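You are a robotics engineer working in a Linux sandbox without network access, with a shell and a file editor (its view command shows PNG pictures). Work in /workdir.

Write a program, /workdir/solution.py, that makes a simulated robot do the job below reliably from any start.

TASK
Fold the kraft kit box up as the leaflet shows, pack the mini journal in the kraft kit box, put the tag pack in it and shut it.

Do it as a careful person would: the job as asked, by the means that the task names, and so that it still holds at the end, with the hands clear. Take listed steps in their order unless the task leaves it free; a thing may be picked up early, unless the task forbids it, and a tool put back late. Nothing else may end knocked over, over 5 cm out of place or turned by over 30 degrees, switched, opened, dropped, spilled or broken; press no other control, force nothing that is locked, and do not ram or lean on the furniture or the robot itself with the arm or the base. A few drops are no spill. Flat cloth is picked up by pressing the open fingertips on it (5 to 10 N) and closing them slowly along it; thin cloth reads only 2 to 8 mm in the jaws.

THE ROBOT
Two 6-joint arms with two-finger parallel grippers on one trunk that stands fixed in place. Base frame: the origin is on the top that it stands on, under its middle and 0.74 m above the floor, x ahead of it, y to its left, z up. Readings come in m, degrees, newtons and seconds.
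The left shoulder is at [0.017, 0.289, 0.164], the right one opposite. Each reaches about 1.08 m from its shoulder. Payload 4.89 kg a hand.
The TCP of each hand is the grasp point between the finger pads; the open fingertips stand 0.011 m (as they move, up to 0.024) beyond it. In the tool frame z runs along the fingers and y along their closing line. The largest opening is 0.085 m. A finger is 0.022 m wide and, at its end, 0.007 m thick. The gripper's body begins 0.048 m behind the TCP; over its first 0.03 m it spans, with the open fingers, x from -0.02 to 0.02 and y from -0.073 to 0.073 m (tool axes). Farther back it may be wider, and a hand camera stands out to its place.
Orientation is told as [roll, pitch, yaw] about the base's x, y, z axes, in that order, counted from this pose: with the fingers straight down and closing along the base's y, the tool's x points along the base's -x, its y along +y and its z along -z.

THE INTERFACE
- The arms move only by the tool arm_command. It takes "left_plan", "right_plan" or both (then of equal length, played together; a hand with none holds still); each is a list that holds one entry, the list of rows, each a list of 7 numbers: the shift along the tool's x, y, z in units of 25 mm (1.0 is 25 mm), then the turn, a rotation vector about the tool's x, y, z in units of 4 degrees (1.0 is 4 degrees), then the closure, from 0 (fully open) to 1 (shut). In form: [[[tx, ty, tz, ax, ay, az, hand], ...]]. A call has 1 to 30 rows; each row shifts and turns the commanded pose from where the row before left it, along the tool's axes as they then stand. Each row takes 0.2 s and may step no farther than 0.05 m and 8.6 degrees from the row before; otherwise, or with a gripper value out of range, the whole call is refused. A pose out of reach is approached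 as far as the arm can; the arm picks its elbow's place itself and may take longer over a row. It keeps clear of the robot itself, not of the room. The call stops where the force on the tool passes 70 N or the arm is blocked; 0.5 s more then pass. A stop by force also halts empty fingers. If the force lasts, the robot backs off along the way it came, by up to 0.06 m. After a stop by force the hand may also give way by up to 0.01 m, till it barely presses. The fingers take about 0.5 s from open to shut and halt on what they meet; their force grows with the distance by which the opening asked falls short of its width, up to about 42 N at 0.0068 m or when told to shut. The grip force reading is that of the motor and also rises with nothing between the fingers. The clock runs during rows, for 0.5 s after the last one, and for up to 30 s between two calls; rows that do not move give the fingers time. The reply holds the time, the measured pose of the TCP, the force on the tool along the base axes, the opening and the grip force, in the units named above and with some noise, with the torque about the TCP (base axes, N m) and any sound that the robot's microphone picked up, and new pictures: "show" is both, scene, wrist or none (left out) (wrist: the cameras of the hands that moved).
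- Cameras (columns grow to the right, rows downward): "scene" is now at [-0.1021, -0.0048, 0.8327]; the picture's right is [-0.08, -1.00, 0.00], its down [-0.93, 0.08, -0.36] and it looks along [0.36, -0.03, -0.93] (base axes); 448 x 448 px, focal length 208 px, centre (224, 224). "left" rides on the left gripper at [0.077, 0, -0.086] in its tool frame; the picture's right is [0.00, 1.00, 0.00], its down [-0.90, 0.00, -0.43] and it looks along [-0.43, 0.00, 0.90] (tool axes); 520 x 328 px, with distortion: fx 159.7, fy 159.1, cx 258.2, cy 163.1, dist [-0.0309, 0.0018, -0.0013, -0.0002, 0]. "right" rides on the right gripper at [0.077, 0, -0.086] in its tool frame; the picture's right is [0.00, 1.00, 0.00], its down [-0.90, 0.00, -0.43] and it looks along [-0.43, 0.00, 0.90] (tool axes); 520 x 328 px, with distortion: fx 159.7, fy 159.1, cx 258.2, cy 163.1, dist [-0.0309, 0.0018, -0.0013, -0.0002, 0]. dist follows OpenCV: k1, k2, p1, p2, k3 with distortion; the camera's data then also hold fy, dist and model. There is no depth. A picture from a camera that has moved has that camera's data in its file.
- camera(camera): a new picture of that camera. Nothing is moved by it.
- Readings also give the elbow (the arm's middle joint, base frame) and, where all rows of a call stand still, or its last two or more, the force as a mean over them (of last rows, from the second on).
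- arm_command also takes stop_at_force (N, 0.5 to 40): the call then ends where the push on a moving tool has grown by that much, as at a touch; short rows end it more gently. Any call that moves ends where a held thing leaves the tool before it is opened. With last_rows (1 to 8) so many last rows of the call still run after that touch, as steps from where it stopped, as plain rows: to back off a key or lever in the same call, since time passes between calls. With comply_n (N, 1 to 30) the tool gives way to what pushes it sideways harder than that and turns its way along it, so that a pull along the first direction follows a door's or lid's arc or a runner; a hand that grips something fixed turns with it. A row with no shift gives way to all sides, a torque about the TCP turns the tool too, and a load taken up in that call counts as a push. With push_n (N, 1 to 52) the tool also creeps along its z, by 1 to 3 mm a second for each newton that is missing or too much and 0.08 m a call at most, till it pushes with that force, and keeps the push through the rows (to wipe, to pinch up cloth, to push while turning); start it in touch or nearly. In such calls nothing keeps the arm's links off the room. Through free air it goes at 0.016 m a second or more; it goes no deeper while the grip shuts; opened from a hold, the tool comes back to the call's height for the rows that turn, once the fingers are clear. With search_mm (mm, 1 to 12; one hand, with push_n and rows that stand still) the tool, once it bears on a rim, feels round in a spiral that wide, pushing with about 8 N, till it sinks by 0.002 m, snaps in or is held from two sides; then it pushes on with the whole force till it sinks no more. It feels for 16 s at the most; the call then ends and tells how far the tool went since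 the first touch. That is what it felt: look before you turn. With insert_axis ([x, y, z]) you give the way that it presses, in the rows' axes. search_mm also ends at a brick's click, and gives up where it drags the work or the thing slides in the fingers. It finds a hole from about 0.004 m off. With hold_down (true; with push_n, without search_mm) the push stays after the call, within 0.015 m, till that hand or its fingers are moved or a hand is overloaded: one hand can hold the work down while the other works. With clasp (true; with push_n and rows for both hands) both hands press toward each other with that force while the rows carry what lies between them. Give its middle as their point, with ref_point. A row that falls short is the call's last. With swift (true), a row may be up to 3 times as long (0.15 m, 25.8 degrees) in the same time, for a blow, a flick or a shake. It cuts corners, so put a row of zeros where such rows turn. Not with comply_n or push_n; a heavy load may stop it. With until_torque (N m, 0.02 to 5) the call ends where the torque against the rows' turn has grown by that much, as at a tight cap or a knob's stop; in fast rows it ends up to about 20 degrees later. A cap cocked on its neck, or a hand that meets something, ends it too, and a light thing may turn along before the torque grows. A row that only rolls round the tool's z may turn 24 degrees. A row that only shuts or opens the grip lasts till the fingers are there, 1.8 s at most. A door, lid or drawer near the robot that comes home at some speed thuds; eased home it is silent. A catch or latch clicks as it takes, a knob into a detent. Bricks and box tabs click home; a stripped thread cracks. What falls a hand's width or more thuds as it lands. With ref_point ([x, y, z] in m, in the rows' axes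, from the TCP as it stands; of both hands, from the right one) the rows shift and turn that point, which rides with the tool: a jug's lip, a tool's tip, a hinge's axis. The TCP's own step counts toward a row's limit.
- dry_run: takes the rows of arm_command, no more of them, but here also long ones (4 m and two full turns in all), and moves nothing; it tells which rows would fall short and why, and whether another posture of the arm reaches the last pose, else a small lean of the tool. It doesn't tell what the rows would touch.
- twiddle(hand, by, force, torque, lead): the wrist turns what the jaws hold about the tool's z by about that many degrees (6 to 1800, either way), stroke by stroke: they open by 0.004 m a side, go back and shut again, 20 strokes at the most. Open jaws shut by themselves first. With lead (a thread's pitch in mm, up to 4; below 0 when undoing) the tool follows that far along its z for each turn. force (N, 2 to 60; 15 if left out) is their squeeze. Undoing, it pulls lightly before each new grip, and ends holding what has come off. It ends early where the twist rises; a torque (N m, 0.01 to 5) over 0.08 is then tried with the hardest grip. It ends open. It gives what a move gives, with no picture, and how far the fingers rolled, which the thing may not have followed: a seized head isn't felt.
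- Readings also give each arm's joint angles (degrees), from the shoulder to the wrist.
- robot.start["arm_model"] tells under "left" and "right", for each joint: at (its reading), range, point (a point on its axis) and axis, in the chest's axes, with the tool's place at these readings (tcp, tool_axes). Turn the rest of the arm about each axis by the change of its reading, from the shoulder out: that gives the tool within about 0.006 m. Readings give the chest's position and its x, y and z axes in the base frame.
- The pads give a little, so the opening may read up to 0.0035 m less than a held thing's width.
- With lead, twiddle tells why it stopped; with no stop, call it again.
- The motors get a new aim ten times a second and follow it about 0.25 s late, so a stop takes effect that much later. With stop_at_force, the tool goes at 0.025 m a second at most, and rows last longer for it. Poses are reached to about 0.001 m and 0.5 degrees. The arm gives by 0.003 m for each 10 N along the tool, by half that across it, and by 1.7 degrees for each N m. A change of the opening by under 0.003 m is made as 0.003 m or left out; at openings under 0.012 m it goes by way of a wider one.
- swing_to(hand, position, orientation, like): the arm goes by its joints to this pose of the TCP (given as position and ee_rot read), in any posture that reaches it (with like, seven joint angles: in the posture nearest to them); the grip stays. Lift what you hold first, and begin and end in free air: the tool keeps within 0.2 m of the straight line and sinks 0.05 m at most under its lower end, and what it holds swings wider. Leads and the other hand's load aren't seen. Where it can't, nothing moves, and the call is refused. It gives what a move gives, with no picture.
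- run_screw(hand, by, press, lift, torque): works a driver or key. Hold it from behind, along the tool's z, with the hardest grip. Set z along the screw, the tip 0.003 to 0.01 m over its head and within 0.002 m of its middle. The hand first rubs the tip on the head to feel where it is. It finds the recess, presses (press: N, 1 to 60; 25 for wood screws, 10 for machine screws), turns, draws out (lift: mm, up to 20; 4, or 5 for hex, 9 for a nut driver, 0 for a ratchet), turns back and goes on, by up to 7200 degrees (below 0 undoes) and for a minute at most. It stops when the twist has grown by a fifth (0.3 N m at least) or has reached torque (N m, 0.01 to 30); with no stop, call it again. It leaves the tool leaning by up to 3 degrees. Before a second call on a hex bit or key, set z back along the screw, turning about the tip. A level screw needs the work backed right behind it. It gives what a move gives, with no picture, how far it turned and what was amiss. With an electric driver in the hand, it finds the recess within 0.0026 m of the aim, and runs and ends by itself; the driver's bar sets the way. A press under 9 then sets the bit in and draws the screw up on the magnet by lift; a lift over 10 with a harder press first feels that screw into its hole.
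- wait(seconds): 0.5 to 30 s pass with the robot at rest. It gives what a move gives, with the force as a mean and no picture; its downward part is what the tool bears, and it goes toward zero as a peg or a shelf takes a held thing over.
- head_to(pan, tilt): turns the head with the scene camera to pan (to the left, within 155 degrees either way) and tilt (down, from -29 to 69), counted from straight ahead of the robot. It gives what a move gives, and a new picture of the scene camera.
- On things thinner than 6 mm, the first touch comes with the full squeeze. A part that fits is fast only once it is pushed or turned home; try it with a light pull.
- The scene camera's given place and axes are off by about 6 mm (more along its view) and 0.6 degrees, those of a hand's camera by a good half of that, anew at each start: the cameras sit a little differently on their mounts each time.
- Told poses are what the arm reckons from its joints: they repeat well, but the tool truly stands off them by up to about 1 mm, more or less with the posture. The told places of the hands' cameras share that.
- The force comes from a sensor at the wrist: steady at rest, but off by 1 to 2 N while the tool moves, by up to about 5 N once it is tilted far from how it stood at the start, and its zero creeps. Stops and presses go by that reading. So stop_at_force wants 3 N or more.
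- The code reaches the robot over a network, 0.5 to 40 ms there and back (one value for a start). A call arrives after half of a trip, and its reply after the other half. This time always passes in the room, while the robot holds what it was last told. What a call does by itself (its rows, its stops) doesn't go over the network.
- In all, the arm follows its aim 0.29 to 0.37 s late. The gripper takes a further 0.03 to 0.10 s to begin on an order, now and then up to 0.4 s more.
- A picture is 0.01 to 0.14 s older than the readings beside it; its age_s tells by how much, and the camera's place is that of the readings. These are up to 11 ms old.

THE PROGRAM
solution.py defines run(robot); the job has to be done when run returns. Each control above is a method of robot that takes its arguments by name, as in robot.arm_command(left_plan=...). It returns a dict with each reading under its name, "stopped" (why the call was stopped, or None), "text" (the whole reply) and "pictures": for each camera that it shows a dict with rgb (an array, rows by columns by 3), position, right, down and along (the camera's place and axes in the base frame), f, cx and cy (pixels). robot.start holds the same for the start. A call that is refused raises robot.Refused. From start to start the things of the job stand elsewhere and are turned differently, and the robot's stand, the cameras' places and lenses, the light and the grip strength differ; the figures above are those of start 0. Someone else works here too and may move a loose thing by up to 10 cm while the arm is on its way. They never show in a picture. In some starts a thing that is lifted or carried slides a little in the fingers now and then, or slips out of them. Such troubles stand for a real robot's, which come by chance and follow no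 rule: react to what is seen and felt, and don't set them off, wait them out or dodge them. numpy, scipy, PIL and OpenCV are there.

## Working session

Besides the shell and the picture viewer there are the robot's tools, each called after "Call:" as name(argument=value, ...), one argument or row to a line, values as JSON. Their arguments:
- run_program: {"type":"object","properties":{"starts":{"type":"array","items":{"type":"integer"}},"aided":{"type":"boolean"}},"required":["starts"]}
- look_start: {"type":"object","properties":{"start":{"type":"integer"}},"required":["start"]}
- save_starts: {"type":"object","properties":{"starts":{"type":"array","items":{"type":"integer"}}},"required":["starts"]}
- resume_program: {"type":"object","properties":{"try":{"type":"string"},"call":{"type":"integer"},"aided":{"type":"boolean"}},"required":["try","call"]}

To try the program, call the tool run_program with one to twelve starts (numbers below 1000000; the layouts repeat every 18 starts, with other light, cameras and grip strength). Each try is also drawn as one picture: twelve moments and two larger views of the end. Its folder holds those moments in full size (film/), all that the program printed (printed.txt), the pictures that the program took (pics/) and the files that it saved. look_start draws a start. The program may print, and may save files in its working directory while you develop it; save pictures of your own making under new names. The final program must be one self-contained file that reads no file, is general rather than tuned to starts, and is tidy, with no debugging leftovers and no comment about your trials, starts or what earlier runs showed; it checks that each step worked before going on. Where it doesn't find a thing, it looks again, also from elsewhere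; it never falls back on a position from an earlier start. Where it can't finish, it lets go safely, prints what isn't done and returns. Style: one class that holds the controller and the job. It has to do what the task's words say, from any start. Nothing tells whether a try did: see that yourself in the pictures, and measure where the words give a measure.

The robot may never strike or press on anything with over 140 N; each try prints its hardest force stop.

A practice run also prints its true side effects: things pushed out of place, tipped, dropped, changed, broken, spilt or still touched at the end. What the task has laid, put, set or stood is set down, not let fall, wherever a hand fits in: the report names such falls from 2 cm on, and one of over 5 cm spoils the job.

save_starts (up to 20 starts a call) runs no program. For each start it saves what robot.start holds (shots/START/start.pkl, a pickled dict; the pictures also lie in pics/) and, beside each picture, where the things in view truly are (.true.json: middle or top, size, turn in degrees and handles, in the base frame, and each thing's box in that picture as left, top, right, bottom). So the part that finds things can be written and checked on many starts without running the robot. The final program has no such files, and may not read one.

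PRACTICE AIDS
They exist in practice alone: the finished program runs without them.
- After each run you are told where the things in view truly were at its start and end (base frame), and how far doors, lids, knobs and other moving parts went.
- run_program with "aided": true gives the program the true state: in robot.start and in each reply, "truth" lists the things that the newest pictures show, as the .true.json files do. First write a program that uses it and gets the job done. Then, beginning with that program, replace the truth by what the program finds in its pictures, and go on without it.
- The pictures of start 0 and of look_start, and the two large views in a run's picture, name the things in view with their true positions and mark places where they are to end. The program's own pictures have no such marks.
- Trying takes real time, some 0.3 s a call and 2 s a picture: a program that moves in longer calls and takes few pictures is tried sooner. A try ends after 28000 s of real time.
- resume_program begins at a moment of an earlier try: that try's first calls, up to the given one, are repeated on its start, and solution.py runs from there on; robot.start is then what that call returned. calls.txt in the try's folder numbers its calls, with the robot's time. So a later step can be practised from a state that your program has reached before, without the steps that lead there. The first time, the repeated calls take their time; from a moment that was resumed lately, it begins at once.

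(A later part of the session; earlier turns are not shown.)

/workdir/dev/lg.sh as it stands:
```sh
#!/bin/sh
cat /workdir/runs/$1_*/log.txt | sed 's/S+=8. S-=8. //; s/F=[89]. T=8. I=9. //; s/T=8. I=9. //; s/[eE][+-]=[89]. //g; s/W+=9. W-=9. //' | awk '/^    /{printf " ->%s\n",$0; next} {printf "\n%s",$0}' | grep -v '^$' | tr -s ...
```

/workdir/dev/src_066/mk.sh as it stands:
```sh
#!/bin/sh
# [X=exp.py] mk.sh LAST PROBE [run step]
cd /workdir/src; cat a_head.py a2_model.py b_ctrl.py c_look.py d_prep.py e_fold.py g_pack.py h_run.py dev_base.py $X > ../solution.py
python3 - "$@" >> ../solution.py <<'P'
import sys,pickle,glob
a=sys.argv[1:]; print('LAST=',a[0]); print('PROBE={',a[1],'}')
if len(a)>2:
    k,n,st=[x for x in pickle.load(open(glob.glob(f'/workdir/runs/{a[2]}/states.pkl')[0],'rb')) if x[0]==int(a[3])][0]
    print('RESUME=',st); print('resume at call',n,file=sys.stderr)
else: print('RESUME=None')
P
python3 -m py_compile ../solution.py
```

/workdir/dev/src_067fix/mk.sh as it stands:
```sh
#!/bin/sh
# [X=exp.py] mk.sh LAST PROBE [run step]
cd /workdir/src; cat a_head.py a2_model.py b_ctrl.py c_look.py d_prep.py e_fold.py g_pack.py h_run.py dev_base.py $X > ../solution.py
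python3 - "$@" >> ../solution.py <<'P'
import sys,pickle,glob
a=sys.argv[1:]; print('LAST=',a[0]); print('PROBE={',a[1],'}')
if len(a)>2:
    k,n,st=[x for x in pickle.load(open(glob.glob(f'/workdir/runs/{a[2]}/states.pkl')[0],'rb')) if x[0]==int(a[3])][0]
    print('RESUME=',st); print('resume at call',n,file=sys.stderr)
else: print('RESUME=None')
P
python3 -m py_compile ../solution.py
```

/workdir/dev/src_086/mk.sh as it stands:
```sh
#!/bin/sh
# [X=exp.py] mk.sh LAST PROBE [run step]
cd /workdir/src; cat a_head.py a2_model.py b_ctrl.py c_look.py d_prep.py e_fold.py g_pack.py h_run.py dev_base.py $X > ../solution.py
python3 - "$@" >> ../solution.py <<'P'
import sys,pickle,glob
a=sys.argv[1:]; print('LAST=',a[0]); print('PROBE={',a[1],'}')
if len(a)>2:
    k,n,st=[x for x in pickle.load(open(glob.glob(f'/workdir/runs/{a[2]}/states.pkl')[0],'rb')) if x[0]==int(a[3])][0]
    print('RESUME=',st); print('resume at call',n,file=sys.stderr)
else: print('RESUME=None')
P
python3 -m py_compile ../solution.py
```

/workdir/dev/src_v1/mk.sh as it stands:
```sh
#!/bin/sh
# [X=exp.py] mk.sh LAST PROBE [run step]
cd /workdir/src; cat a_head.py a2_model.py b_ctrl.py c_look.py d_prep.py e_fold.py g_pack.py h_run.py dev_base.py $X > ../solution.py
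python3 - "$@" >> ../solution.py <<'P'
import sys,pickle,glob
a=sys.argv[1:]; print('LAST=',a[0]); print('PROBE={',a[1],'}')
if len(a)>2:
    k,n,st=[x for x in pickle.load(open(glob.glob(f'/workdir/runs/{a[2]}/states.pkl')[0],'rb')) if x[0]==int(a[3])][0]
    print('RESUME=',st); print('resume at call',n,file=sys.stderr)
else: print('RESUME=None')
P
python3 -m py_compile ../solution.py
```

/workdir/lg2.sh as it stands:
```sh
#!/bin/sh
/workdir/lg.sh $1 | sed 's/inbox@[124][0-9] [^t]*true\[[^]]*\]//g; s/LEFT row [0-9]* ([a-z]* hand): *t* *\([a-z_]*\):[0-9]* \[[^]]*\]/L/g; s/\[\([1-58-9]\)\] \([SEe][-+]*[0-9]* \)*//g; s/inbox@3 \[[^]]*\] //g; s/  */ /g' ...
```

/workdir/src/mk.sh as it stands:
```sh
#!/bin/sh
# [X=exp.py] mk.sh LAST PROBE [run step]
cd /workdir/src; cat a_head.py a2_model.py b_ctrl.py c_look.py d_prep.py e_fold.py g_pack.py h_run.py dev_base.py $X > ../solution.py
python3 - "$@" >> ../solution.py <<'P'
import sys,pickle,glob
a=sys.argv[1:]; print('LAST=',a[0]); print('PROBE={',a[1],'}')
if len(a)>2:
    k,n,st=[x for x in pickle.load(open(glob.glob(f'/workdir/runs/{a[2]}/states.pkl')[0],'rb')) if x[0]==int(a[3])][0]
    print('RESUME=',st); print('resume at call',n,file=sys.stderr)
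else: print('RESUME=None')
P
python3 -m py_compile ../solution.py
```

```bash
cd /workdir/src; python3 -m pyflakes ../solution.py 2>&1 | head; sh mk.sh 18 ""; tail -3 ../solution.py; cat ../lg.sh
```

```text
python3.13: No module named pyflakes
LAST= 18
PROBE={  }
RESUME=None
#!/bin/sh
# lg.sh RUN : compact logs
for d in /workdir/runs/$1*; do echo "== $(basename $d)"; python3 - $d/log.txt <<'Q'
import sys,re
out=''
for l in open(sys.argv[1]):
    l=re.sub(r'^\d+s ','',l.strip()).strip()
    m=re.match(r'\[(\d+)\] call (\d+)',l)
    if m: out+=f' [{m[1]}]'; continue
    m=re.match(r'look ?([\d.]*)(.*)moved \[(.*?)\] ?(?:err\[(.*?)\])?(.*)',l)
    if m:
        mv=[float(x) for x in m[3].split()]; er=[float(x) for x in (m[4] or '0').split()]
        out+=(f' {m[1] or "?"}' if float(m[1] or 0)<.62 else '')+(f' mv[{m[3]}]' if max(map(abs,mv))>3 else '')+(f' err[{m[4]}]' if max(map(abs,er))>2.4 else '')+(m[5] if m[4] else m[2].rstrip()); continue
    m=re.match(r'(mini journal|tag pack) (\[.*?\]|False)(?: err \[(.*)\])?',l)
    if m:
        e=[abs(float(x)) for x in (m[3] or '0').split()]
        out+=f' {m[1][:3]}{m[2]}'+(f'err[{m[3]}]' if max(e)>4 else ''); continue
    if l.startswith('calib'): out+=' cal'+l[l.find('err'):][3:] if 'err' in l else ' cal'; continue
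    if l.startswith('!!') and 'click' in l and 'stopped' not in l: out+=' click%d'%l.count('click'); continue
    if l.startswith('find_box'): out+=' fb'+l[8:]; continue
    out+=('\n  '+l[:260]+'\n ' if l.startswith(('!!','FAIL','DONE','GAVE')) else ' '+l)
print(out.rstrip())
Q
done
```

Call:
run_program(
  starts=[378,386,387,388,390,393],
  aided=true,
)

```text
start 378: the program ran to its end; ended at 828 s after 385 calls; force stops 0; side effects: none; picture: runs/090_start378/film.png
truly, at the start (base frame, m): kraft kit box middle [0.159, -0.016, 0.002], turned 103.0 degrees; mini journal middle [0.123, -0.281, 0.009], turned -177.0 degrees; kraft kit box inside top [0.157, -0.016, 0.003], turned 103.0 degrees; tag pack middle [0.158, 0.194, 0.008], turned 100.0 degrees
truly, at the end (base frame, m): kraft kit box inside top [0.278, -0.06, 0.003], turned 65.0 degrees; kraft kit box left lid wing middle [0.24, -0.131, 0.024], turned to 95.6 degrees (shut 90.0, open 0.0); kraft kit box right lid wing middle [0.31, 0.014, 0.024], turned to 93.7 degrees (shut 90.0, open 0.0); kraft kit box left side middle [0.242, -0.139, 0.021], turned to 89.7 degrees (shut 90.0, open 0.0); kraft kit box right side middle [0.317, 0.017, 0.021], turned to 89.7 degrees (shut 90.0, open 0.0); kraft kit box lid middle [0.273, -0.058, 0.039], turned to 94.5 degrees (shut 90.0, open 0.0); kraft kit box wall top middle [0.339, -0.089, 0.04], turned to 94.7 degrees (shut 90.0, open 0.0); kraft kit box inner wall middle [0.336, -0.088, 0.021], turned to 85.4 degrees (shut 90.0, open 0.0); kraft kit box back wall middle [0.216, -0.031, 0.021], turned to 86.9 degrees (shut 90.0, open 0.0); kraft kit box front wall middle [0.342, -0.091, 0.021], turned to 89.3 degrees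 (shut 90.0, open 0.0)
truly, parts that move: kraft kit box right front ear turns from 90 (shut) to 0 (open) degrees: 0 at the start, -49.7 to 146 on the way, 89.5 at the end; kraft kit box left front ear turns from 90 (shut) to 0 (open) degrees: 0 at the start, -50.8 to 146.7 on the way, 89.5 at the end; kraft kit box left side turns from 90 (shut) to 0 (open) degrees: 0 at the start, 0 to 152.1 on the way, 89.7 at the end; kraft kit box right side turns from 90 (shut) to 0 (open) degrees: 0 at the start, 0 to 151.8 on the way, 89.7 at the end; kraft kit box left back ear turns from 90 (shut) to 0 (open) degrees: 0 at the start, -50.7 to 151.5 on the way, 89.3 at the end; kraft kit box wall top turns from 90 (shut) to 0 (open) degrees: -0 at the start, -0 to 98.6 on the way, 94.7 at the end; kraft kit box inner wall turns from 90 (shut) to 0 (open) degrees: 0 at the start, -0.1 to 108.1 on the way, 85.4 at the end; kraft kit box front wall turns from 90 (shut) to 0 (open) degrees: -0 at the start, -0 to 90.7 on the way, 89.3 at the end

start 386: the program ran to its end; ended at 1025 s after 412 calls; force stops 0; side effects: none; picture: runs/090_start386/film.png
truly, at the start (base frame, m): kraft kit box middle [0.197, 0.049, 0.002], turned 83.0 degrees; mini journal middle [0.11, -0.199, 0.009], turned 78.0 degrees; kraft kit box inside top [0.195, 0.049, 0.003], turned 83.0 degrees; tag pack middle [0.175, 0.305, 0.008], turned -179.0 degrees; pink t-shirt middle [0.162, 0.725, 0.023], its own corners (two of the hem, then the upper outer ends) [[0.107, 0.773, 0.035], [0.258, 0.775, 0.002], [0.176, 0.629, 0.001], [0.088, 0.756, 0.027]], the middle of its top edge [0.096, 0.77, 0.002], 25% lying open; kraft kit box inner wall middle [0.33, 0.032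, 0.002], turned to 0.0 degrees (shut 90.0, open 0.0); kraft kit box wall top middle [0.308, 0.035, 0.002], turned to -0.0 degrees (shut 90.0, open 0.0); kraft kit box front wall middle [0.285, 0.038, 0.002], turned to -0.0 degrees (shut 90.0, open 0.0); kraft kit box left front ear middle [0.272, -0.068, 0.002], turned to 0.0 degrees (shut 90.0, open 0.0); kraft kit box right front ear middle [0.3, 0.142, 0.002], turned to 0.0 degrees (shut 90.0, open 0.0)
truly, at the end (base frame, m): kraft kit box middle [0.531, -0.047, -0.682], turned 106.0 degrees; mini journal middle [0.307, -0.275, 0.009], turned 32.0 degrees; kraft kit box inside top [0.533, -0.046, -0.683], turned 106.0 degrees; tag pack middle [0.306, 0.272, 0.008], turned -167.0 degrees
truly, parts that move: kraft kit box inner wall turns from 90 (shut) to 0 (open) degrees: 0 at the start, -0.1 to 108.8 on the way, 85.1 at the end; kraft kit box wall top turns from 90 (shut) to 0 (open) degrees: -0 at the start, -0.1 to 98.5 on the way, 93.8 at the end; kraft kit box front wall turns from 90 (shut) to 0 (open) degrees: -0 at the start, -0 to 90.8 on the way, 89.3 at the end; kraft kit box left front ear turns from 90 (shut) to 0 (open) degrees: 0 at the start, -49.8 to 147.2 on the way, 89.5 at the end; kraft kit box right front ear turns from 90 (shut) to 0 (open) degrees: 0 at the start, -48.1 to 147.2 on the way, 89.5 at the end; kraft kit box right side turns from 90 (shut) to 0 (open) degrees: 0 at the start, 0 to 151.3 on the way, 89.5 at the end; kraft kit box left side turns from 90 (shut) to 0 (open) degrees: 0 at the start, 0 to 151.8 on the way, 90.7 at the end; kraft kit box right back ear turns from 90 (shut) to 0 (open) degrees: 0 at the start, -48.1 to 150.2 on the way, 88.5 at the end
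Trying to lock the inner wall: the tabs have not clicked home.
Trying to fold the lid's right wing in: the box is not to be seen.
Trying to fold the lid's right wing in: the box is not to be seen.
Trying to fold the lid's right wing in: the box is not to be seen.
Trying to fold the lid's right wing in: the box is not to be seen.

start 387: the program ran to its end; ended at 827 s after 382 calls; force stops 0; side effects: none; picture: runs/090_start387/film.png
truly, at the start (base frame, m): kraft kit box middle [0.164, 0.01, 0.002], turned 67.0 degrees; mini journal middle [0.162, -0.212, 0.009], turned 137.0 degrees; kraft kit box inside top [0.162, 0.011, 0.003], turned 67.0 degrees; tag pack middle [0.212, 0.29, 0.008], turned -68.0 degrees; kraft kit box right front ear middle [0.288, 0.072, 0.002], turned to 0.0 degrees (shut 90.0, open 0.0); kraft kit box inner wall middle [0.287, -0.043, 0.002], turned to 0.0 degrees (shut 90.0, open 0.0)
truly, at the end (base frame, m): kraft kit box inside top [0.279, -0.056, 0.003], turned 65.0 degrees; kraft kit box right lid wing middle [0.31, 0.019, 0.025], turned to 95.8 degrees (shut 90.0, open 0.0); kraft kit box left lid wing middle [0.242, -0.127, 0.025], turned to 97.0 degrees (shut 90.0, open 0.0); kraft kit box right side middle [0.317, 0.022, 0.021], turned to 89.5 degrees (shut 90.0, open 0.0); kraft kit box left side middle [0.244, -0.135, 0.021], turned to 89.5 degrees (shut 90.0, open 0.0); kraft kit box lid middle [0.274, -0.053, 0.039], turned to 94.4 degrees (shut 90.0, open 0.0); kraft kit box wall top middle [0.34, -0.084, 0.04], turned to 93.6 degrees (shut 90.0, open 0.0); kraft kit box inner wall middle [0.337, -0.083, 0.021], turned to 87.1 degrees (shut 90.0, open 0.0); kraft kit box back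 wall middle [0.217, -0.026, 0.021], turned to 86.9 degrees (shut 90.0, open 0.0); kraft kit box front wall middle [0.343, -0.086, 0.021], turned to 89.3 degrees (shut 90.0, open 0.0)
truly, parts that move: kraft kit box right front ear turns from 90 (shut) to 0 (open) degrees: 0 at the start, -58.1 to 147.8 on the way, 89.5 at the end; kraft kit box inner wall turns from 90 (shut) to 0 (open) degrees: 0 at the start, -0.2 to 107.5 on the way, 87.1 at the end; kraft kit box left front ear turns from 90 (shut) to 0 (open) degrees: 0 at the start, -43.6 to 147.5 on the way, 89.5 at the end; kraft kit box right side turns from 90 (shut) to 0 (open) degrees: 0 at the start, 0 to 154.2 on the way, 89.5 at the end; kraft kit box right back ear turns from 90 (shut) to 0 (open) degrees: 0 at the start, -58.1 to 152.5 on the way, 89.2 at the end; kraft kit box wall top turns from 90 (shut) to 0 (open) degrees: -0 at the start, -0.2 to 98.5 on the way, 93.6 at the end; kraft kit box front wall turns from 90 (shut) to 0 (open) degrees: -0 at the start, -0 to 90.7 on the way, 89.3 at the end; kraft kit box left side turns from 90 (shut) to 0 (open) degrees: 0 at the start, 0 to 150.2 on the way, 89.5 at the end

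start 388: the program ran to its end; ended at 824 s after 382 calls; force stops 0; side effects: none; picture: runs/090_start388/film.png
truly, at the start (base frame, m): kraft kit box middle [0.211, -0.062, 0.002], turned 70.0 degrees; mini journal middle [0.134, -0.233, 0.009], turned 125.0 degrees; kraft kit box inside top [0.209, -0.061, 0.003], turned 70.0 degrees; tag pack middle [0.138, 0.195, 0.008], turned -136.0 degrees; kraft kit box right front ear middle [0.331, 0.008, 0.002], turned to 0.0 degrees (shut 90.0, open 0.0); kraft kit box left front ear middle [0.26, -0.192, 0.002], turned to 0.0 degrees (shut 90.0, open 0.0); kraft kit box inner wall middle [0.337, -0.107, 0.002], turned to 0.0 degrees (shut 90.0, open 0.0); kraft kit box wall top middle [0.316, -0.099, 0.002], turned to -0.0 degrees (shut 90.0, open 0.0); kraft kit box right side middle [0.247, 0.038, 0.002], turned to 0.0 degrees (shut 90.0, open 0.0); kraft kit box front wall middle [0.294, -0.092, 0.002], turned to -0.0 degrees (shut 90.0, open 0.0)
truly, at the end (base frame, m): kraft kit box inside top [0.277, -0.058, 0.003], turned 64.0 degrees; kraft kit box right lid wing middle [0.309, 0.016, 0.026], turned to 96.0 degrees (shut 90.0, open 0.0); kraft kit box left lid wing middle [0.24, -0.129, 0.025], turned to 95.2 degrees (shut 90.0, open 0.0); kraft kit box right side middle [0.316, 0.019, 0.021], turned to 89.1 degrees (shut 90.0, open 0.0); kraft kit box left side middle [0.241, -0.137, 0.021], turned to 89.1 degrees (shut 90.0, open 0.0); kraft kit box lid middle [0.272, -0.056, 0.04], turned to 93.7 degrees (shut 90.0, open 0.0); kraft kit box wall top middle [0.338, -0.087, 0.041], turned to 91.1 degrees (shut 90.0, open 0.0); kraft kit box inner wall middle [0.335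, -0.086, 0.021], turned to 89.6 degrees (shut 90.0, open 0.0); kraft kit box back wall middle [0.216, -0.028, 0.021], turned to 86.8 degrees (shut 90.0, open 0.0); kraft kit box front wall middle [0.341, -0.089, 0.021], turned to 89.3 degrees (shut 90.0, open 0.0)
truly, parts that move: kraft kit box right front ear turns from 90 (shut) to 0 (open) degrees: 0 at the start, -48.2 to 146.5 on the way, 89.5 at the end; kraft kit box left front ear turns from 90 (shut) to 0 (open) degrees: 0 at the start, -46.7 to 147.3 on the way, 89.5 at the end; kraft kit box inner wall turns from 90 (shut) to 0 (open) degrees: 0 at the start, 0 to 110.6 on the way, 89.6 at the end; kraft kit box wall top turns from 90 (shut) to 0 (open) degrees: -0 at the start, -0 to 98.5 on the way, 91.1 at the end; kraft kit box right side turns from 90 (shut) to 0 (open) degrees: 0 at the start, 0 to 151.4 on the way, 89.1 at the end; kraft kit box front wall turns from 90 (shut) to 0 (open) degrees: -0 at the start, -0 to 90.7 on the way, 89.3 at the end; kraft kit box left side turns from 90 (shut) to 0 (open) degrees: 0 at the start, 0 to 150.9 on the way, 89.1 at the end; kraft kit box right back ear turns from 90 (shut) to 0 (open) degrees: 0 at the start, -48.2 to 151.8 on the way, 89.2 at the end

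start 390: the program ran to its end; ended at 842 s after 391 calls; force stops 0; side effects: none; picture: runs/090_start390/film.png
truly, at the start (base frame, m): kraft kit box middle [0.22, 0.061, 0.002], turned 54.0 degrees; mini journal middle [0.111, -0.19, 0.009], turned 143.0 degrees; kraft kit box inside top [0.218, 0.062, 0.003], turned 54.0 degrees; tag pack middle [0.21, 0.351, 0.008], turned -75.0 degrees; pink t-shirt middle [0.162, 0.775, 0.023], its own corners (two of the hem, then the upper outer ends) [[0.107, 0.823, 0.035], [0.258, 0.825, 0.002], [0.176, 0.679, 0.001], [0.088, 0.806, 0.027]], the middle of its top edge [0.096, 0.82, 0.002], 25% lying open; kraft kit box inner wall middle [0.329, -0.017, 0.002], turned to 0.0 degrees (shut 90.0, open 0.0); kraft kit box wall top middle [0.31, -0.004, 0.002], turned to -0.0 degrees (shut 90.0, open 0.0); kraft kit box right front ear middle [0.354, 0.095, 0.002], turned to -0.0 degrees (shut 90.0, open 0.0); kraft kit box front wall middle [0.292, 0.01, 0.002], turned to -0.0 degrees (shut 90.0, open 0.0); kraft kit box left front ear middle [0.231, -0.077, 0.002], turned to 0.0 degrees (shut 90.0, open 0.0); kraft kit box right side middle [0.281, 0.148, 0.002], turned to 0.0 degrees (shut 90.0, open 0.0)
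truly, at the end (base frame, m): kraft kit box inside top [0.278, -0.059, 0.003], turned 65.0 degrees; kraft kit box right lid wing middle [0.309, 0.015, 0.026], turned to 96.3 degrees (shut 90.0, open 0.0); kraft kit box left lid wing middle [0.241, -0.13, 0.026], turned to 97.4 degrees (shut 90.0, open 0.0); kraft kit box right side middle [0.316, 0.019, 0.021], turned to 89.6 degrees (shut 90.0, open 0.0); kraft kit box left side middle [0.243, -0.138, 0.021], turned to 89.6 degrees (shut 90.0, open 0.0); kraft kit box lid middle [0.273, -0.057, 0.04], turned to 93.4 degrees (shut 90.0, open 0.0); kraft kit box wall top middle [0.339, -0.088, 0.04], turned to 94.6 degrees (shut 90.0, open 0.0); kraft kit box inner wall middle [0.336, -0.086, 0.021], turned to 85.4 degrees (shut 90.0, open 0.0); kraft kit box back wall middle [0.216, -0.03, 0.021], turned to 86.8 degrees (shut 90.0, open 0.0); kraft kit box front wall middle [0.342, -0.089, 0.021], turned to 89.3 degrees (shut 90.0, open 0.0)
truly, parts that move: kraft kit box inner wall turns from 90 (shut) to 0 (open) degrees: 0 at the start, 0 to 108.3 on the way, 85.4 at the end; kraft kit box wall top turns from 90 (shut) to 0 (open) degrees: -0 at the start, -0 to 98.5 on the way, 94.6 at the end; kraft kit box right front ear turns from 90 (shut) to 0 (open) degrees: -0 at the start, -46.8 to 147.1 on the way, 89.5 at the end; kraft kit box front wall turns from 90 (shut) to 0 (open) degrees: -0 at the start, -0 to 90.7 on the way, 89.3 at the end; kraft kit box left front ear turns from 90 (shut) to 0 (open) degrees: 0 at the start, -53.9 to 146.7 on the way, 89.5 at the end; kraft kit box right side turns from 90 (shut) to 0 (open) degrees: 0 at the start, 0 to 151 on the way, 89.6 at the end; kraft kit box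 right back ear turns from 90 (shut) to 0 (open) degrees: 0 at the start, -46.7 to 151.5 on the way, 89.2 at the end; kraft kit box back wall turns from 90 (shut) to 0 (open) degrees: -0 at the start, -0.8 to 90.7 on the way, 86.8 at the end

start 393: the program ran to its end; ended at 838 s after 391 calls; force stops 0; side effects: none; picture: runs/090_start393/film.png
truly, at the start (base frame, m): kraft kit box middle [0.249, -0.017, 0.002], turned 74.0 degrees; mini journal middle [0.194, -0.2, 0.009], turned -32.0 degrees; kraft kit box inside top [0.247, -0.017, 0.003], turned 74.0 degrees; tag pack middle [0.166, 0.313, 0.008], turned -47.0 degrees; pink t-shirt middle [0.212, 0.725, 0.023], its own corners (two of the hem, then the upper outer ends) [[0.157, 0.773, 0.035], [0.308, 0.775, 0.002], [0.226, 0.629, 0.001], [0.138, 0.756, 0.027]], the middle of its top edge [0.146, 0.77, 0.002], 25% lying open; kraft kit box inner wall middle [0.378, -0.054, 0.002], turned to 0.0 degrees (shut 90.0, open 0.0)
truly, at the end (base frame, m): kraft kit box inside top [0.278, -0.058, 0.003], turned 65.0 degrees; kraft kit box left lid wing middle [0.241, -0.13, 0.025], turned to 95.2 degrees (shut 90.0, open 0.0); kraft kit box right lid wing middle [0.31, 0.016, 0.025], turned to 96.0 degrees (shut 90.0, open 0.0); kraft kit box left side middle [0.242, -0.137, 0.021], turned to 89.5 degrees (shut 90.0, open 0.0); kraft kit box right side middle [0.317, 0.019, 0.021], turned to 89.5 degrees (shut 90.0, open 0.0); kraft kit box lid middle [0.273, -0.056, 0.039], turned to 94.4 degrees (shut 90.0, open 0.0); kraft kit box wall top middle [0.339, -0.087, 0.04], turned to 94.0 degrees (shut 90.0, open 0.0); kraft kit box inner wall middle [0.336, -0.086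, 0.021], turned to 86.7 degrees (shut 90.0, open 0.0); kraft kit box back wall middle [0.216, -0.029, 0.021], turned to 86.9 degrees (shut 90.0, open 0.0); kraft kit box front wall middle [0.342, -0.089, 0.021], turned to 89.3 degrees (shut 90.0, open 0.0); kit box leaflet middle [-0.161, 0.032, 0.133], turned 89.0 degrees
truly, parts that move: kraft kit box inner wall turns from 90 (shut) to 0 (open) degrees: 0 at the start, -0.1 to 108.7 on the way, 86.7 at the end; kraft kit box left side turns from 90 (shut) to 0 (open) degrees: 0 at the start, 0 to 152.4 on the way, 89.5 at the end; kraft kit box right back ear turns from 90 (shut) to 0 (open) degrees: 0 at the start, -49.7 to 152.2 on the way, 89.2 at the end; kraft kit box left front ear turns from 90 (shut) to 0 (open) degrees: 0 at the start, -51.9 to 146.9 on the way, 89.5 at the end; kraft kit box right side turns from 90 (shut) to 0 (open) degrees: 0 at the start, 0 to 151.8 on the way, 89.5 at the end; kraft kit box left back ear turns from 90 (shut) to 0 (open) degrees: 0 at the start, -51.9 to 149.2 on the way, 89.2 at the end; kraft kit box right lid wing turns from 90 (shut) to 0 (open) degrees: 0 at the start, 0 to 164.6 on the way, 96 at the end; kraft kit box front wall turns from 90 (shut) to 0 (open) degrees: -0 at the start, -0 to 90.7 on the way, 89.3 at the end
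```

```bash
cd /workdir; ./lg2.sh 090; echo; grep -n "" runs/090_start386/moves.txt | sed -n '/\[7\]/,$p' | cut -c1-220 | head -170
```

```text
== 090_start378
 [0] min[125 -279 -87] tag[156 193 10] fb 0.45 [158 -16 13] err[-1.0 0.5 -0.2] min[298 -273 60] tag[303 278 46] fb 0.48 [208 18 -35] err[-0.5 -2.0 -0.1] cal[0.3 0.7 0.1] [6] L L L F52 T57 I15 [7] L click2 F89 T95 I84 0.61 e-88 [10] [11] W-96 [12] W+94 [13] [14] min[302 -274 60] 
 !! carry_in 682s |R [-0.7 -32.7 9.6] e[0.0 0.0 1.2] w57.1 stopped in row 7 (right hand): the force on the tool changed by as much as was asked; the commanded pose now lies on the row's line, as far along as the tool got
 B44 P56 0.71 true[-2 -33 12 -1] [15] tag[305 277 46] 
 !! carry_in 729s |L [-6.3 37.4 5.8] w49.9 stopped in row 7 (left hand): the force on the tool changed by as much as was asked; the commanded pose now lies on the row's line, as far along as the tool got
 0.82 true[-6 37 11 -1] [16] 0.71 true[-1 -35 12 -1] 0.82 true[-6 37 11 -1] [17] B87 L94 P85 [18]
 DONE S+90 S-90 E+90 E-90 F89 T95 I85 e+89 e-89 B87 L94 W+94 W-96 P84
== 090_start386
 [0] min[108 -201 -12] tag[174 308 -89] fb 0.55 [192 49 -7] err[-4.8 -0.4 0.5] min[308 -276 -58] tag[311 271 -78]err[5 -1 -1] fb 0.38 [211 18 -35] err[-2.5 -0.5 -0.1] cal[-0.4 0.8 0.1] [6] L L L F52 T57 I17 [7] L mv[2 -7 1] F89 T72 I102 min[307 -274 -58] tag[305 272 -78]
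 FAIL RuntimeError('the tabs have not clicked home')
 L click2 T92 I87 [10] [11]
 !! take_wall.descend 639s |R [66.0 -60.7 36.6] F[0 0 2] w30.0 stopped in row 10 (right hand): the force on the tool changed by as much as was asked; the commanded pose now lies on the row's line, as far along as the tool got
 !! let_go 643s |L [-69.4 46.3 194.3] w16.6 |R [65.5 -78.1 174.1] w44.0 heard: thud
 ? err[-178.7 -133.5 -47.3]
 FAIL RuntimeError('the box is not to be seen')
 ? err[-178.7 -133.5 -47.3]
 FAIL RuntimeError('the box is not to be seen')
 ? err[-178.7 -133.5 -47.3]
 FAIL RuntimeError('the box is not to be seen')
 ? err[-178.7 -133.5 -47.3]
 FAIL RuntimeError('the box is not to be seen')
 GAVE UP
== 090_start387
 [0] min[160 -210 47] tag[212 288 22] fb 0.82 [161 11 -24] err[-2.9 -0.5 -0.6] min[306 -277 15] tag[301 276 33] fb 0.74 [211 18 -35] err[-0.6 -1.0 -0.3] cal[-0.7 -1.0 -0.2] mv[-4 -0 -1] S+79 E+86 [6] F52 T57 I15 [7] L click2 F89 T93 I86 [10] [11] W-98 [12] W+96 [13] [14] min[305 -275 15] B44 P56 0.70 true[-4 -31 12 0] [15] tag[302 276 32] 
 !! carry_in 727s |L [-1.9 38.0 6.0] w50.2 stopped in row 7 (left hand): the force on the tool changed by as much as was asked; the commanded pose now lies on the row's line, as far along as the tool got
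 0.82 true[-1 38 11 0] [16] 0.70 true[-5 -35 12 -1] 0.82 true[-1 37 11 0] [17] B87 L94 P85 [18]
 DONE S+90 S-90 E+90 E-90 F89 T94 I87 e+89 e-89 B87 L94 W+96 W-97 P83
== 090_start388
 [0] min[132 -234 35] tag[134 195 -46] fb 0.62 [208 -61 -20] err[-3.4 0.4 0.2] min[305 -314 -9] tag[309 282 -4] fb 0.69 [211 20 -35] err[-2.7 -0.3 0.3] cal[-0.8 -0.1 -0.0] [6] L F52 T57 I14 [7] click2 F89 T88 I90 [10] [11] W-96 [12] W+97 [13] [14] min[305 -313 -9] B45 P56 0.67 true[-2 -32 12 -1] [15] tag[307 277 -5] 0.57 true[-3 38 11 -1] [16] 0.68 true[-3 -34 12 -1] 0.68 true[-3 38 11 -1] [17] B87 L94 P86 [18] T91
 DONE S+89 S-89 E+90 E-90 F89 T91 I90 e+89 e-89 B87 L94 W+96 W-95 P84
== 090_start390
 [0] min[108 -190 53] tag[206 350 14] fb 0.66 [214 59 -36] err[-4.2 -5.2 -0.2] min[304 -277 6] tag[308 289 11] fb 0.66 [208 18 -36] err[-3.9 -5.1 -0.4] cal[-1.1 -0.2 -0.2] [6] L L F52 T57 I16 [7] L L click2 F89 T92 I87 [10] [11] T95 I84 W-98 [12] W+97 [13] [14] min[304 -275 6] B44 P56 0.72 true[-3 -32 12 0] [15] tag[309 285 11] 0.82 true[-3 37 11 0] [16] 0.71 true[-3 -34 12 0] 0.82 true[-3 38 11 0] [17] B87 L93 P86 [18]
 DONE S+90 S-90 E+90 E-90 F89 T95 I85 e+89 e-89 B87 L93 W+96 W-97 P85
== 090_start393
 [0] min[199 -201 58]err[5 -1 0] tag[167 310 43] fb 0.75 [251 -20 -16] err[3.2 -2.7 0.0] min[297 -265 31]err[-2 7 -0] tag[300 277 58] fb 0.72 [210 19 -35] err[3.8 -1.8 0.1] cal[-0.1 -0.0 -0.1] [6] L L F52 T57 I17 [7] L L L click2 mv[2 3 -4] F89 T92 I87 [10] [11] W-96 [12] W+97 [13] T94 I85 [14] min[299 -270 30] 
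 !! carry_in 692s |R [-2.4 -32.2 7.4] e[-0.0 0.0 1.2] w57.1 stopped in row 7 (right hand): the force on the tool changed by as much as was asked; the commanded pose now lies on the row's line, as far along as the tool got
 B44 P56 0.69 true[-2 -32 12 0] [15] tag[302 277 58] 0.81 true[-6 38 11 0] [16] 0.69 true[-2 -35 12 0] 0.82 true[-5 38 11 0] [17] B87 L94 P85 [18]
 DONE S+90 S-90 E+90 E-90 F89 T94 I87 e+89 e-89 B87 L94 W+96 W-95 P83

104:## [7] call 136 lock the inner wall
105:hold_base.travel 287s |L [-35.3 45.7 54.4]
106:hold_base.descend 289s |L [-35.1 45.0 11.8]
107:hold_base 290s |L [-35.1 44.9 5.2] e[-0.1 -0.1 2.4] F[-1 -0 8]
108:hold_base 292s |L [-34.9 44.7 4.6] e[0.1 -0.3 1.8] F[-5 5 28]
109:roll_inner_wall.travel 295s |lF[-6 6 32] |R [95.2 -30.5 106.0]
110:roll_inner_wall 296s |lF[-5 6 31] |R [77.0 -30.7 48.7]
111:roll_inner_wall 299s |lF[-4 5 32] |R [42.2 -30.5 49.1] e[1.2 -0.5 0.6] F[5 2 0] w76.2
112:##  LEFT row 7 (right hand): t roll_inner_wall:869 [-1 7 32]
113:roll_inner_wall 302s |lF[-5 5 32] |R [54.2 -29.8 35.0] F[3 1 0] w41.1
114:roll_inner_wall 304s |lF[-5 5 32] |R [57.0 -30.2 27.3] e[0.2 -0.2 1.3] F[2 1 3] w30.7
115:roll_inner_wall 306s |lF[-5 4 32] |R [60.6 -29.8 16.4] e[-0.1 0.2 2.4] F[3 0 8] w22.9
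116:roll_inner_wall 308s |lF[-4 4 32] |R [60.3 -30.0 11.1] e[0.6 -0.0 2.1] F[3 1 7] w23.3
117:roll_inner_wall 309s |lF[-4 4 31] |R [61.6 -30.1 11.4] e[-1.4 -0.1 2.4] F[-1 2 7] w21.5
118:lift 311s |L [-35.1 43.0 74.5] e[-0.6 -1.2 -10.5] |rF[-1 1 7]
119:roll_inner_wall 313s |L [64.1 70.7 53.9] e[0.1 0.7 1.1] |rF[-0 -0 10]
120:roll_inner_wall 314s |L [64.3 70.9 48.5] |rF[0 -0 7]
121:roll_inner_wall 317s |R [69.6 -29.5 15.6] e[-3.5 0.5 4.1] F[-3 -1 10] w28.1
122:roll_inner_wall 319s |L [63.5 70.8 37.2] e[-0.5 0.8 4.4] F[-7 0 14] |rF[2 -1 10]
123:roll_inner_wall 324s |lF[-4 1 12] |R [65.9 -28.8 14.2] e[2.4 1.2 5.2] F[10 -0 13] w20.7
124:roll_inner_wall 326s |L [64.5 70.2 48.6] |rF[5 1 14]
125:roll_inner_wall 329s |R [69.7 -29.1 17.3] e[-4.3 0.9 5.6] F[-5 1 15] w27.8
126:roll_inner_wall 331s |L [63.6 70.5 37.2] e[-0.4 0.5 4.4] F[-6 -0 11] |rF[-3 0 15]
127:roll_inner_wall 336s |lF[-2 -0 12] |R [66.2 -28.5 13.9] e[2.7 1.5 4.9] F[9 2 13] w20.4
128:roll_inner_wall 337s |L [64.1 70.7 48.8] e[0.1 0.7 1.0] |rF[5 1 13]
129:roll_inner_wall 340s |R [71.5 -29.3 17.2] e[-3.4 0.7 5.3] F[-4 1 16] w27.8
130:roll_inner_wall 342s |L [63.6 70.8 37.9] e[-0.4 0.8 5.1] F[-7 -1 12] |rF[-3 1 16]
131:roll_inner_wall 347s |lF[-3 -0 12] |R [65.7 -28.3 13.2] e[2.2 1.7 4.2] F[10 2 11] w20.0
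132:roll_inner_wall 355s |L [-34.1 90.8 84.3] e[0.9 0.8 0.5] |rF[4 2 11]
133:leave_wall.grip 357s |R [62.3 -30.5 9.6] e[-1.2 -0.5 0.6] F[1 1 3] w30.7
134:leave_wall 359s |R [64.1 -30.6 54.6] w15.5
135:leave_wall 361s |R [64.0 -30.0 30.7] w15.2
136:lift 363s |lF[1 3 4] |R [64.0 -31.3 82.6] e[-0.5 -1.3 -2.4] F[-0 -2 -5] w14.1
137:let_go 365s |L [-34.7 90.9 84.4] e[-0.4 -0.8 -1.3] |R [64.0 -29.4 84.0] e[-0.0 2.0 1.4] w28.1
138:let_go 367s |L [-34.7 103.5 132.3] e[-0.4 -0.8 -1.8] |R [63.7 -43.2 132.7] e[0.5 0.6 1.7] w28.1
139:let_go 368s |L [-34.8 103.6 132.9] e[-0.5 -0.8 -1.2] |R [63.8 -43.0 132.7] e[0.5 0.7 1.7] w28.1
140:look_at_box.travel 370s |L [-0.0 104.3 168.5] e[-0.0 -0.7 -1.5] |R [1.0 -104.1 172.1] e[1.0 0.9 2.1]
141:##  look 0.81 F87 moved [2 -7 1] err[-1.0 0.6 0.2] F89 T72 I102
142:find_item.travel 374s |R [245.9 -177.3 158.1] e[0.3 -0.2 -1.9]
143:##   mini journal [307 -274 -58] err [-0 1 -0]
144:find_item.travel 378s |L [-70.5 272.6 158.3] e[-0.4 -0.7 -1.7]
145:##   tag pack [305 272 -78] err [-1 0 -1]
146:## FAIL RuntimeError('the tabs have not clicked home')
147:let_go 381s |L [-70.4 272.6 158.3] |R [245.8 -177.3 158.1]
148:let_go 383s |L [-70.2 272.5 208.0] |R [246.6 -177.7 208.0]
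149:let_go 384s |L [-70.1 272.6 208.1] |R [246.7 -177.6 208.0]
150:bring_to.travel 386s |L [-70.0 273.0 160.2]
151:take_wall.travel 389s |R [65.0 0.3 68.8] w30.3
152:take_wall.descend 392s |R [65.6 0.5 18.2] w30.3
153:take_wall.grip 393s |R [65.5 0.6 17.5] w11.8
154:slide_box 395s |R [66.1 0.5 18.1] w11.8
155:leave_wall.grip 397s |R [65.9 0.6 18.0] w30.3
156:leave_wall 399s |R [64.7 -29.8 54.9]
157:leave_wall 401s |R [63.9 -29.1 44.6] e[-0.6 0.9 13.6] F[-5 -6 37]
158:lift 402s |R [65.0 -29.4 84.6]
159:look_at_box.travel 405s |L [-0.4 104.6 169.8] |R [-0.4 -105.2 170.3]
160:##  look 0.79 moved [2 -2 0] err[-1.3 0.4 -0.1] 
161:hold_base.travel 408s |L [-35.8 45.4 54.7]
162:hold_base.descend 411s |L [-34.5 44.8 11.6]
163:hold_base 412s |L [-34.2 44.7 5.0] e[0.8 -0.3 2.2] F[-1 -1 8]
164:hold_base 414s |L [-34.1 44.7 4.5] e[0.9 -0.3 1.6] F[-7 3 28]
165:roll_inner_wall.travel 416s |lF[-6 5 32] |R [95.2 -30.1 107.3] e[0.2 -0.1 1.3]
166:roll_inner_wall 418s |lF[-5 5 31] |R [76.6 -29.6 49.5]
167:roll_inner_wall 420s |lF[-5 5 31] |R [42.5 -29.7 49.7] e[1.5 0.3 1.2] F[4 0 1] w76.2
168:roll_inner_wall 422s |lF[-8 4 32] |R [54.6 -29.7 35.9] e[0.9 0.3 1.4] F[3 1 1] w41.4
169:roll_inner_wall 424s |lF[-7 4 32] |R [57.7 -29.5 27.3] e[1.0 0.5 1.3] F[3 1 2] w31.4
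170:##  LEFT row 8 (right hand): t roll_inner_wall:869 [-4 6 32]
171:roll_inner_wall 428s |lF[-7 3 32] |R [60.8 -29.6 14.8] F[2 -0 3] w21.8
172:roll_inner_wall 430s |lF[-7 3 32] |R [60.4 -30.3 9.2] F[2 1 1] w24.1
173:roll_inner_wall 431s |lF[-6 3 32] |R [63.3 -30.2 9.3] F[2 -3 1] w17.0
174:lift 433s |L [-34.4 43.3 75.0] e[-0.7 -0.5 -10.0]
175:roll_inner_wall 435s |L [64.4 69.9 52.8]
176:roll_inner_wall 436s |L [64.5 69.6 48.2]
177:roll_inner_wall 439s |R [73.5 -29.6 12.1] F[1 -1 3] w17.8
178:##  !! roll_inner_wall 441s |L [64.5 69.6 42.5] e[0.5 -0.4 9.6] F[-7 -2 28] heard: click, click
179:roll_inner_wall 446s |lF[-3 -1 24] |R [64.0 -30.1 9.3] w15.5
180:roll_inner_wall 454s |L [-34.2 90.0 83.5]
181:leave_wall.grip 455s |R [63.6 -30.0 9.1] w30.3
182:leave_wall 457s |R [65.0 -30.0 55.2]
183:leave_wall 460s |R [64.2 -29.1 43.9] e[-0.3 0.9 12.9] F[0 -6 35]
184:lift 461s |R [64.2 -30.0 85.4]
185:look_at_box.travel 463s |L [0.7 104.8 169.7] |R [0.9 -105.3 169.5]
186:##  look 0.82 F88 moved [2 2 -3] err[-1.3 0.2 -0.0] T92 I87
187:## [8] call 231 fold the right back ear in
188:bring_to.travel 467s |L [-76.9 262.8 159.6] e[1.3 -0.1 -0.4]
189:take_wall.travel 470s |R [65.9 0.2 67.6] w30.3
190:take_wall.descend 472s |R [65.2 0.3 17.8] w30.3
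191:take_wall.grip 474s |R [65.1 0.3 17.3] w9.6
192:slide_box 477s |R [65.2 0.1 17.4] w9.6
193:leave_wall.grip 479s |R [65.0 0.2 17.1] w30.0
194:leave_wall 481s |R [64.2 -29.6 54.4]
195:leave_wall 483s |R [65.5 -29.5 43.9] e[1.0 0.5 12.9] F[-2 -6 35]
196:lift 485s |R [64.2 -29.8 84.8]
197:look_at_box.travel 488s |L [0.6 103.8 169.0] e[0.6 -1.2 -1.0] |R [0.4 -105.3 170.3]
198:##  look 0.62 moved [-1 2 0] err[-0.9 1.3 0.2] 
199:fold_ear.travel 491s |L [0.3 47.5 54.5] |R [-96.9 -119.0 55.3]
200:fold_ear.descend 493s |L [0.6 47.4 11.2] |R [-97.0 -118.3 11.9]
201:fold_ear 495s |L [0.9 47.6 4.9] e[0.9 -0.4 4.4] F[-3 -0 14]
202:fold_ear 500s |lF[-2 -0 14] |R [-45.6 -59.8 26.1]
203:fold_ear 507s |lF[-1 -0 13] |R [-92.9 -68.0 64.7]
204:fold_ear 508s |L [0.3 48.2 64.2]
205:look_at_box.travel 512s |L [-0.4 104.7 169.2] |R [-0.7 -105.6 169.9]
206:##  look 0.66 e-87 S-90 moved [1 -1 -0] err[-0.9 0.5 0.1] e-87
207:## [9] call 255 fold the left back ear in
208:fold_ear.travel 516s |L [-96.6 118.8 53.8] e[0.4 -0.2 -1.2] |R [-0.3 -48.4 55.3]
209:fold_ear.descend 518s |L [-96.6 118.9 12.5] |R [0.0 -47.7 11.4]
210:fold_ear 520s |R [0.0 -47.4 5.5] e[0.0 0.6 5.0] F[-2 -3 18]
211:fold_ear 524s |L [-45.9 60.0 26.7] |rF[-1 -2 18]
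212:fold_ear 532s |L [-93.4 68.2 66.0] |rF[-1 -2 18]
213:fold_ear 533s |R [-0.2 -47.8 65.3]
214:look_at_box.travel 537s |L [-0.0 105.9 171.0] e[-0.0 0.9 1.0] |R [-0.5 -105.4 169.5]
215:##  look 0.68 e+90 S+91 moved [0 0 0] err[-0.7 1.0 0.2] e+87
216:## [10] call 266 fold the back wall up
217:take_wall.travel 540s |R [65.1 -72.0 68.8] w29.6
218:take_wall.descend 543s |R [65.7 -54.4 21.4] w29.6
219:take_wall.grip 545s |R [65.7 -54.5 21.7] w9.6
220:raise_back_wall.travel 548s |L [-167.3 140.6 55.8] F[1 -0 3]
221:raise_back_wall.descend 550s |L [-166.8 140.5 27.9] F[1 -0 3]
222:raise_back_wall 552s |R [75.5 -54.6 22.1] w10.0
223:raise_back_wall 554s |L [-166.8 93.1 28.7] F[1 -0 3]
224:raise_back_wall 558s |R [63.8 -55.0 22.9] e[0.6 0.0 1.6] F[3 -1 6] w11.8
225:raise_back_wall 562s |L [-68.1 93.5 91.6] F[-2 1 2] |rF[3 -1 4]
226:raise_back_wall 572s |L [-167.3 150.4 28.1] F[2 -0 3]
227:raise_back_wall 574s |R [65.8 -55.1 21.4] w9.6
228:leave_wall.grip 575s |R [65.8 -55.4 22.0] w30.0
229:leave_wall 577s |R [64.8 -30.4 54.7]
230:leave_wall 580s |R [65.9 -30.1 43.8] e[1.4 -0.1 12.8] F[-2 -8 36]
231:lift 581s |R [64.4 -30.0 84.4]
232:look_at_box.travel 585s |L [-0.2 105.5 169.7] |R [0.8 -105.0 170.2]
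233:##  look 0.64 B44 moved [-1 1 0] err[-1.4 0.1 0.1] 
234:## [11] call 286 fold the lid's right wing in
235:take_wall.travel 589s |R [65.7 -71.7 70.0] w30.0
236:take_wall.descend 592s |R [65.9 -55.8 22.0] w30.0
237:take_wall.grip 593s |R [65.9 -55.5 21.4] w10.0
238:stand_lid.travel 596s |L [-202.6 45.6 110.3] w60.3
239:stand_lid 600s |L [-40.6 45.9 144.2] w60.3
240:stand_lid 602s |L [-69.5 46.0 143.5] w3.3
241:leave_wall.grip 604s |R [66.4 -56.3 21.8] e[0.9 -1.3 -0.2] w30.3
242:leave_wall 606s |R [64.9 -30.5 54.3]
243:leave_wall 608s |R [63.9 -30.1 42.0] e[-0.6 -0.1 11.0] F[-9 -4 33]
244:lift 609s |R [64.9 -30.6 84.6]
245:fold_wing 614s |R [-93.2 -107.8 130.3]
246:fold_wing 623s |lF[-1 10 3] |R [-51.9 -60.9 129.6] e[1.2 -2.9 -0.4] F[3 -10 -1]
247:fold_wing 634s |R [-41.7 -124.2 140.5] e[1.3 0.3 0.5]
248:take_wall.travel 636s |R [66.4 -71.7 70.3] e[0.9 0.4 1.4] w30.0
249:##  !! take_wall.descend 639s |R [66.0 -60.7 36.6] F[0 0 2] w30.0 stopped in row 10 (right hand): the force on the tool changed by as much as was asked; the commanded pose now lies on the row's line, as far along as 
250:let_go 640s |L [-68.8 46.0 144.1] w17.0 |R [65.2 -60.7 37.1] w44.0
251:let_go 642s |L [-69.5 46.3 194.4] w16.6 |R [65.5 -78.0 84.0] w44.0
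252:##  !! let_go 643s |L [-69.4 46.3 194.3] w16.6 |R [65.5 -78.1 174.1] w44.0 heard: thud
253:look_at_box.travel 645s |L [0.2 104.6 169.8] |R [-0.7 -105.6 170.4]
254:overviews.travel 653s |L [-171.8 150.2 280.6] |R [-17.0 -106.8 280.4] e[-0.6 -1.0 0.4]
255:overviews.travel 679s |L [-177.9 274.4 260.4] e[0.4 -1.3 0.4] |R [92.0 -168.4 260.6]
256:overviews.travel 706s |L [-73.7 162.7 330.1] |R [38.3 -24.9 330.2] e[-1.4 -0.1 0.2]
257:##  look W-0 B44 moved [0 0 0] err[-178.7 -133.5 -47.3] 
258:## FAIL RuntimeError('the box is not to be seen')
259:let_go 727s |L [-73.8 162.6 330.1] |R [38.3 -25.1 330.2]
260:let_go 729s |L [-74.2 162.6 379.7] |R [38.3 -25.0 380.0]
261:let_go 730s |L [-74.1 162.6 379.7] |R [38.3 -25.1 379.9]
262:take_wall.travel 733s |R [65.7 -72.8 69.5] w29.6
263:take_wall.descend 736s |R [66.5 -54.6 21.9] w29.6
264:take_wall.grip 738s |R [66.4 -54.3 22.0] w7.0
265:let_go 740s |L [-74.1 162.6 379.7] |R [66.4 -54.4 22.1] w21.1
266:let_go 741s |L [-73.5 162.7 430.1] |R [65.9 -71.6 68.9] w21.1
267:let_go 743s |L [-73.3 162.7 430.0] |R [66.0 -71.8 173.4] w21.1
268:look_at_box.travel 747s |L [1.1 105.0 171.2] e[1.1 -0.0 1.2] |R [0.6 -105.1 170.0]
269:overviews.travel 755s |L [-171.0 150.7 280.3] e[1.3 0.2 0.3] |R [-15.5 -106.3 280.3]
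270:overviews.travel 780s |L [-176.7 275.8 260.7] e[1.5 0.1 0.7] |R [93.0 -168.2 259.6]
271:overviews.travel 804s |L [-73.4 162.9 331.1] e[1.2 -0.3 1.1] |R [40.2 -25.1 330.2]
272:##  look W-0 B44 moved [0 0 0] err[-178.7 -133.5 -47.3] 
273:## FAIL RuntimeError('the box is not to be seen')
```

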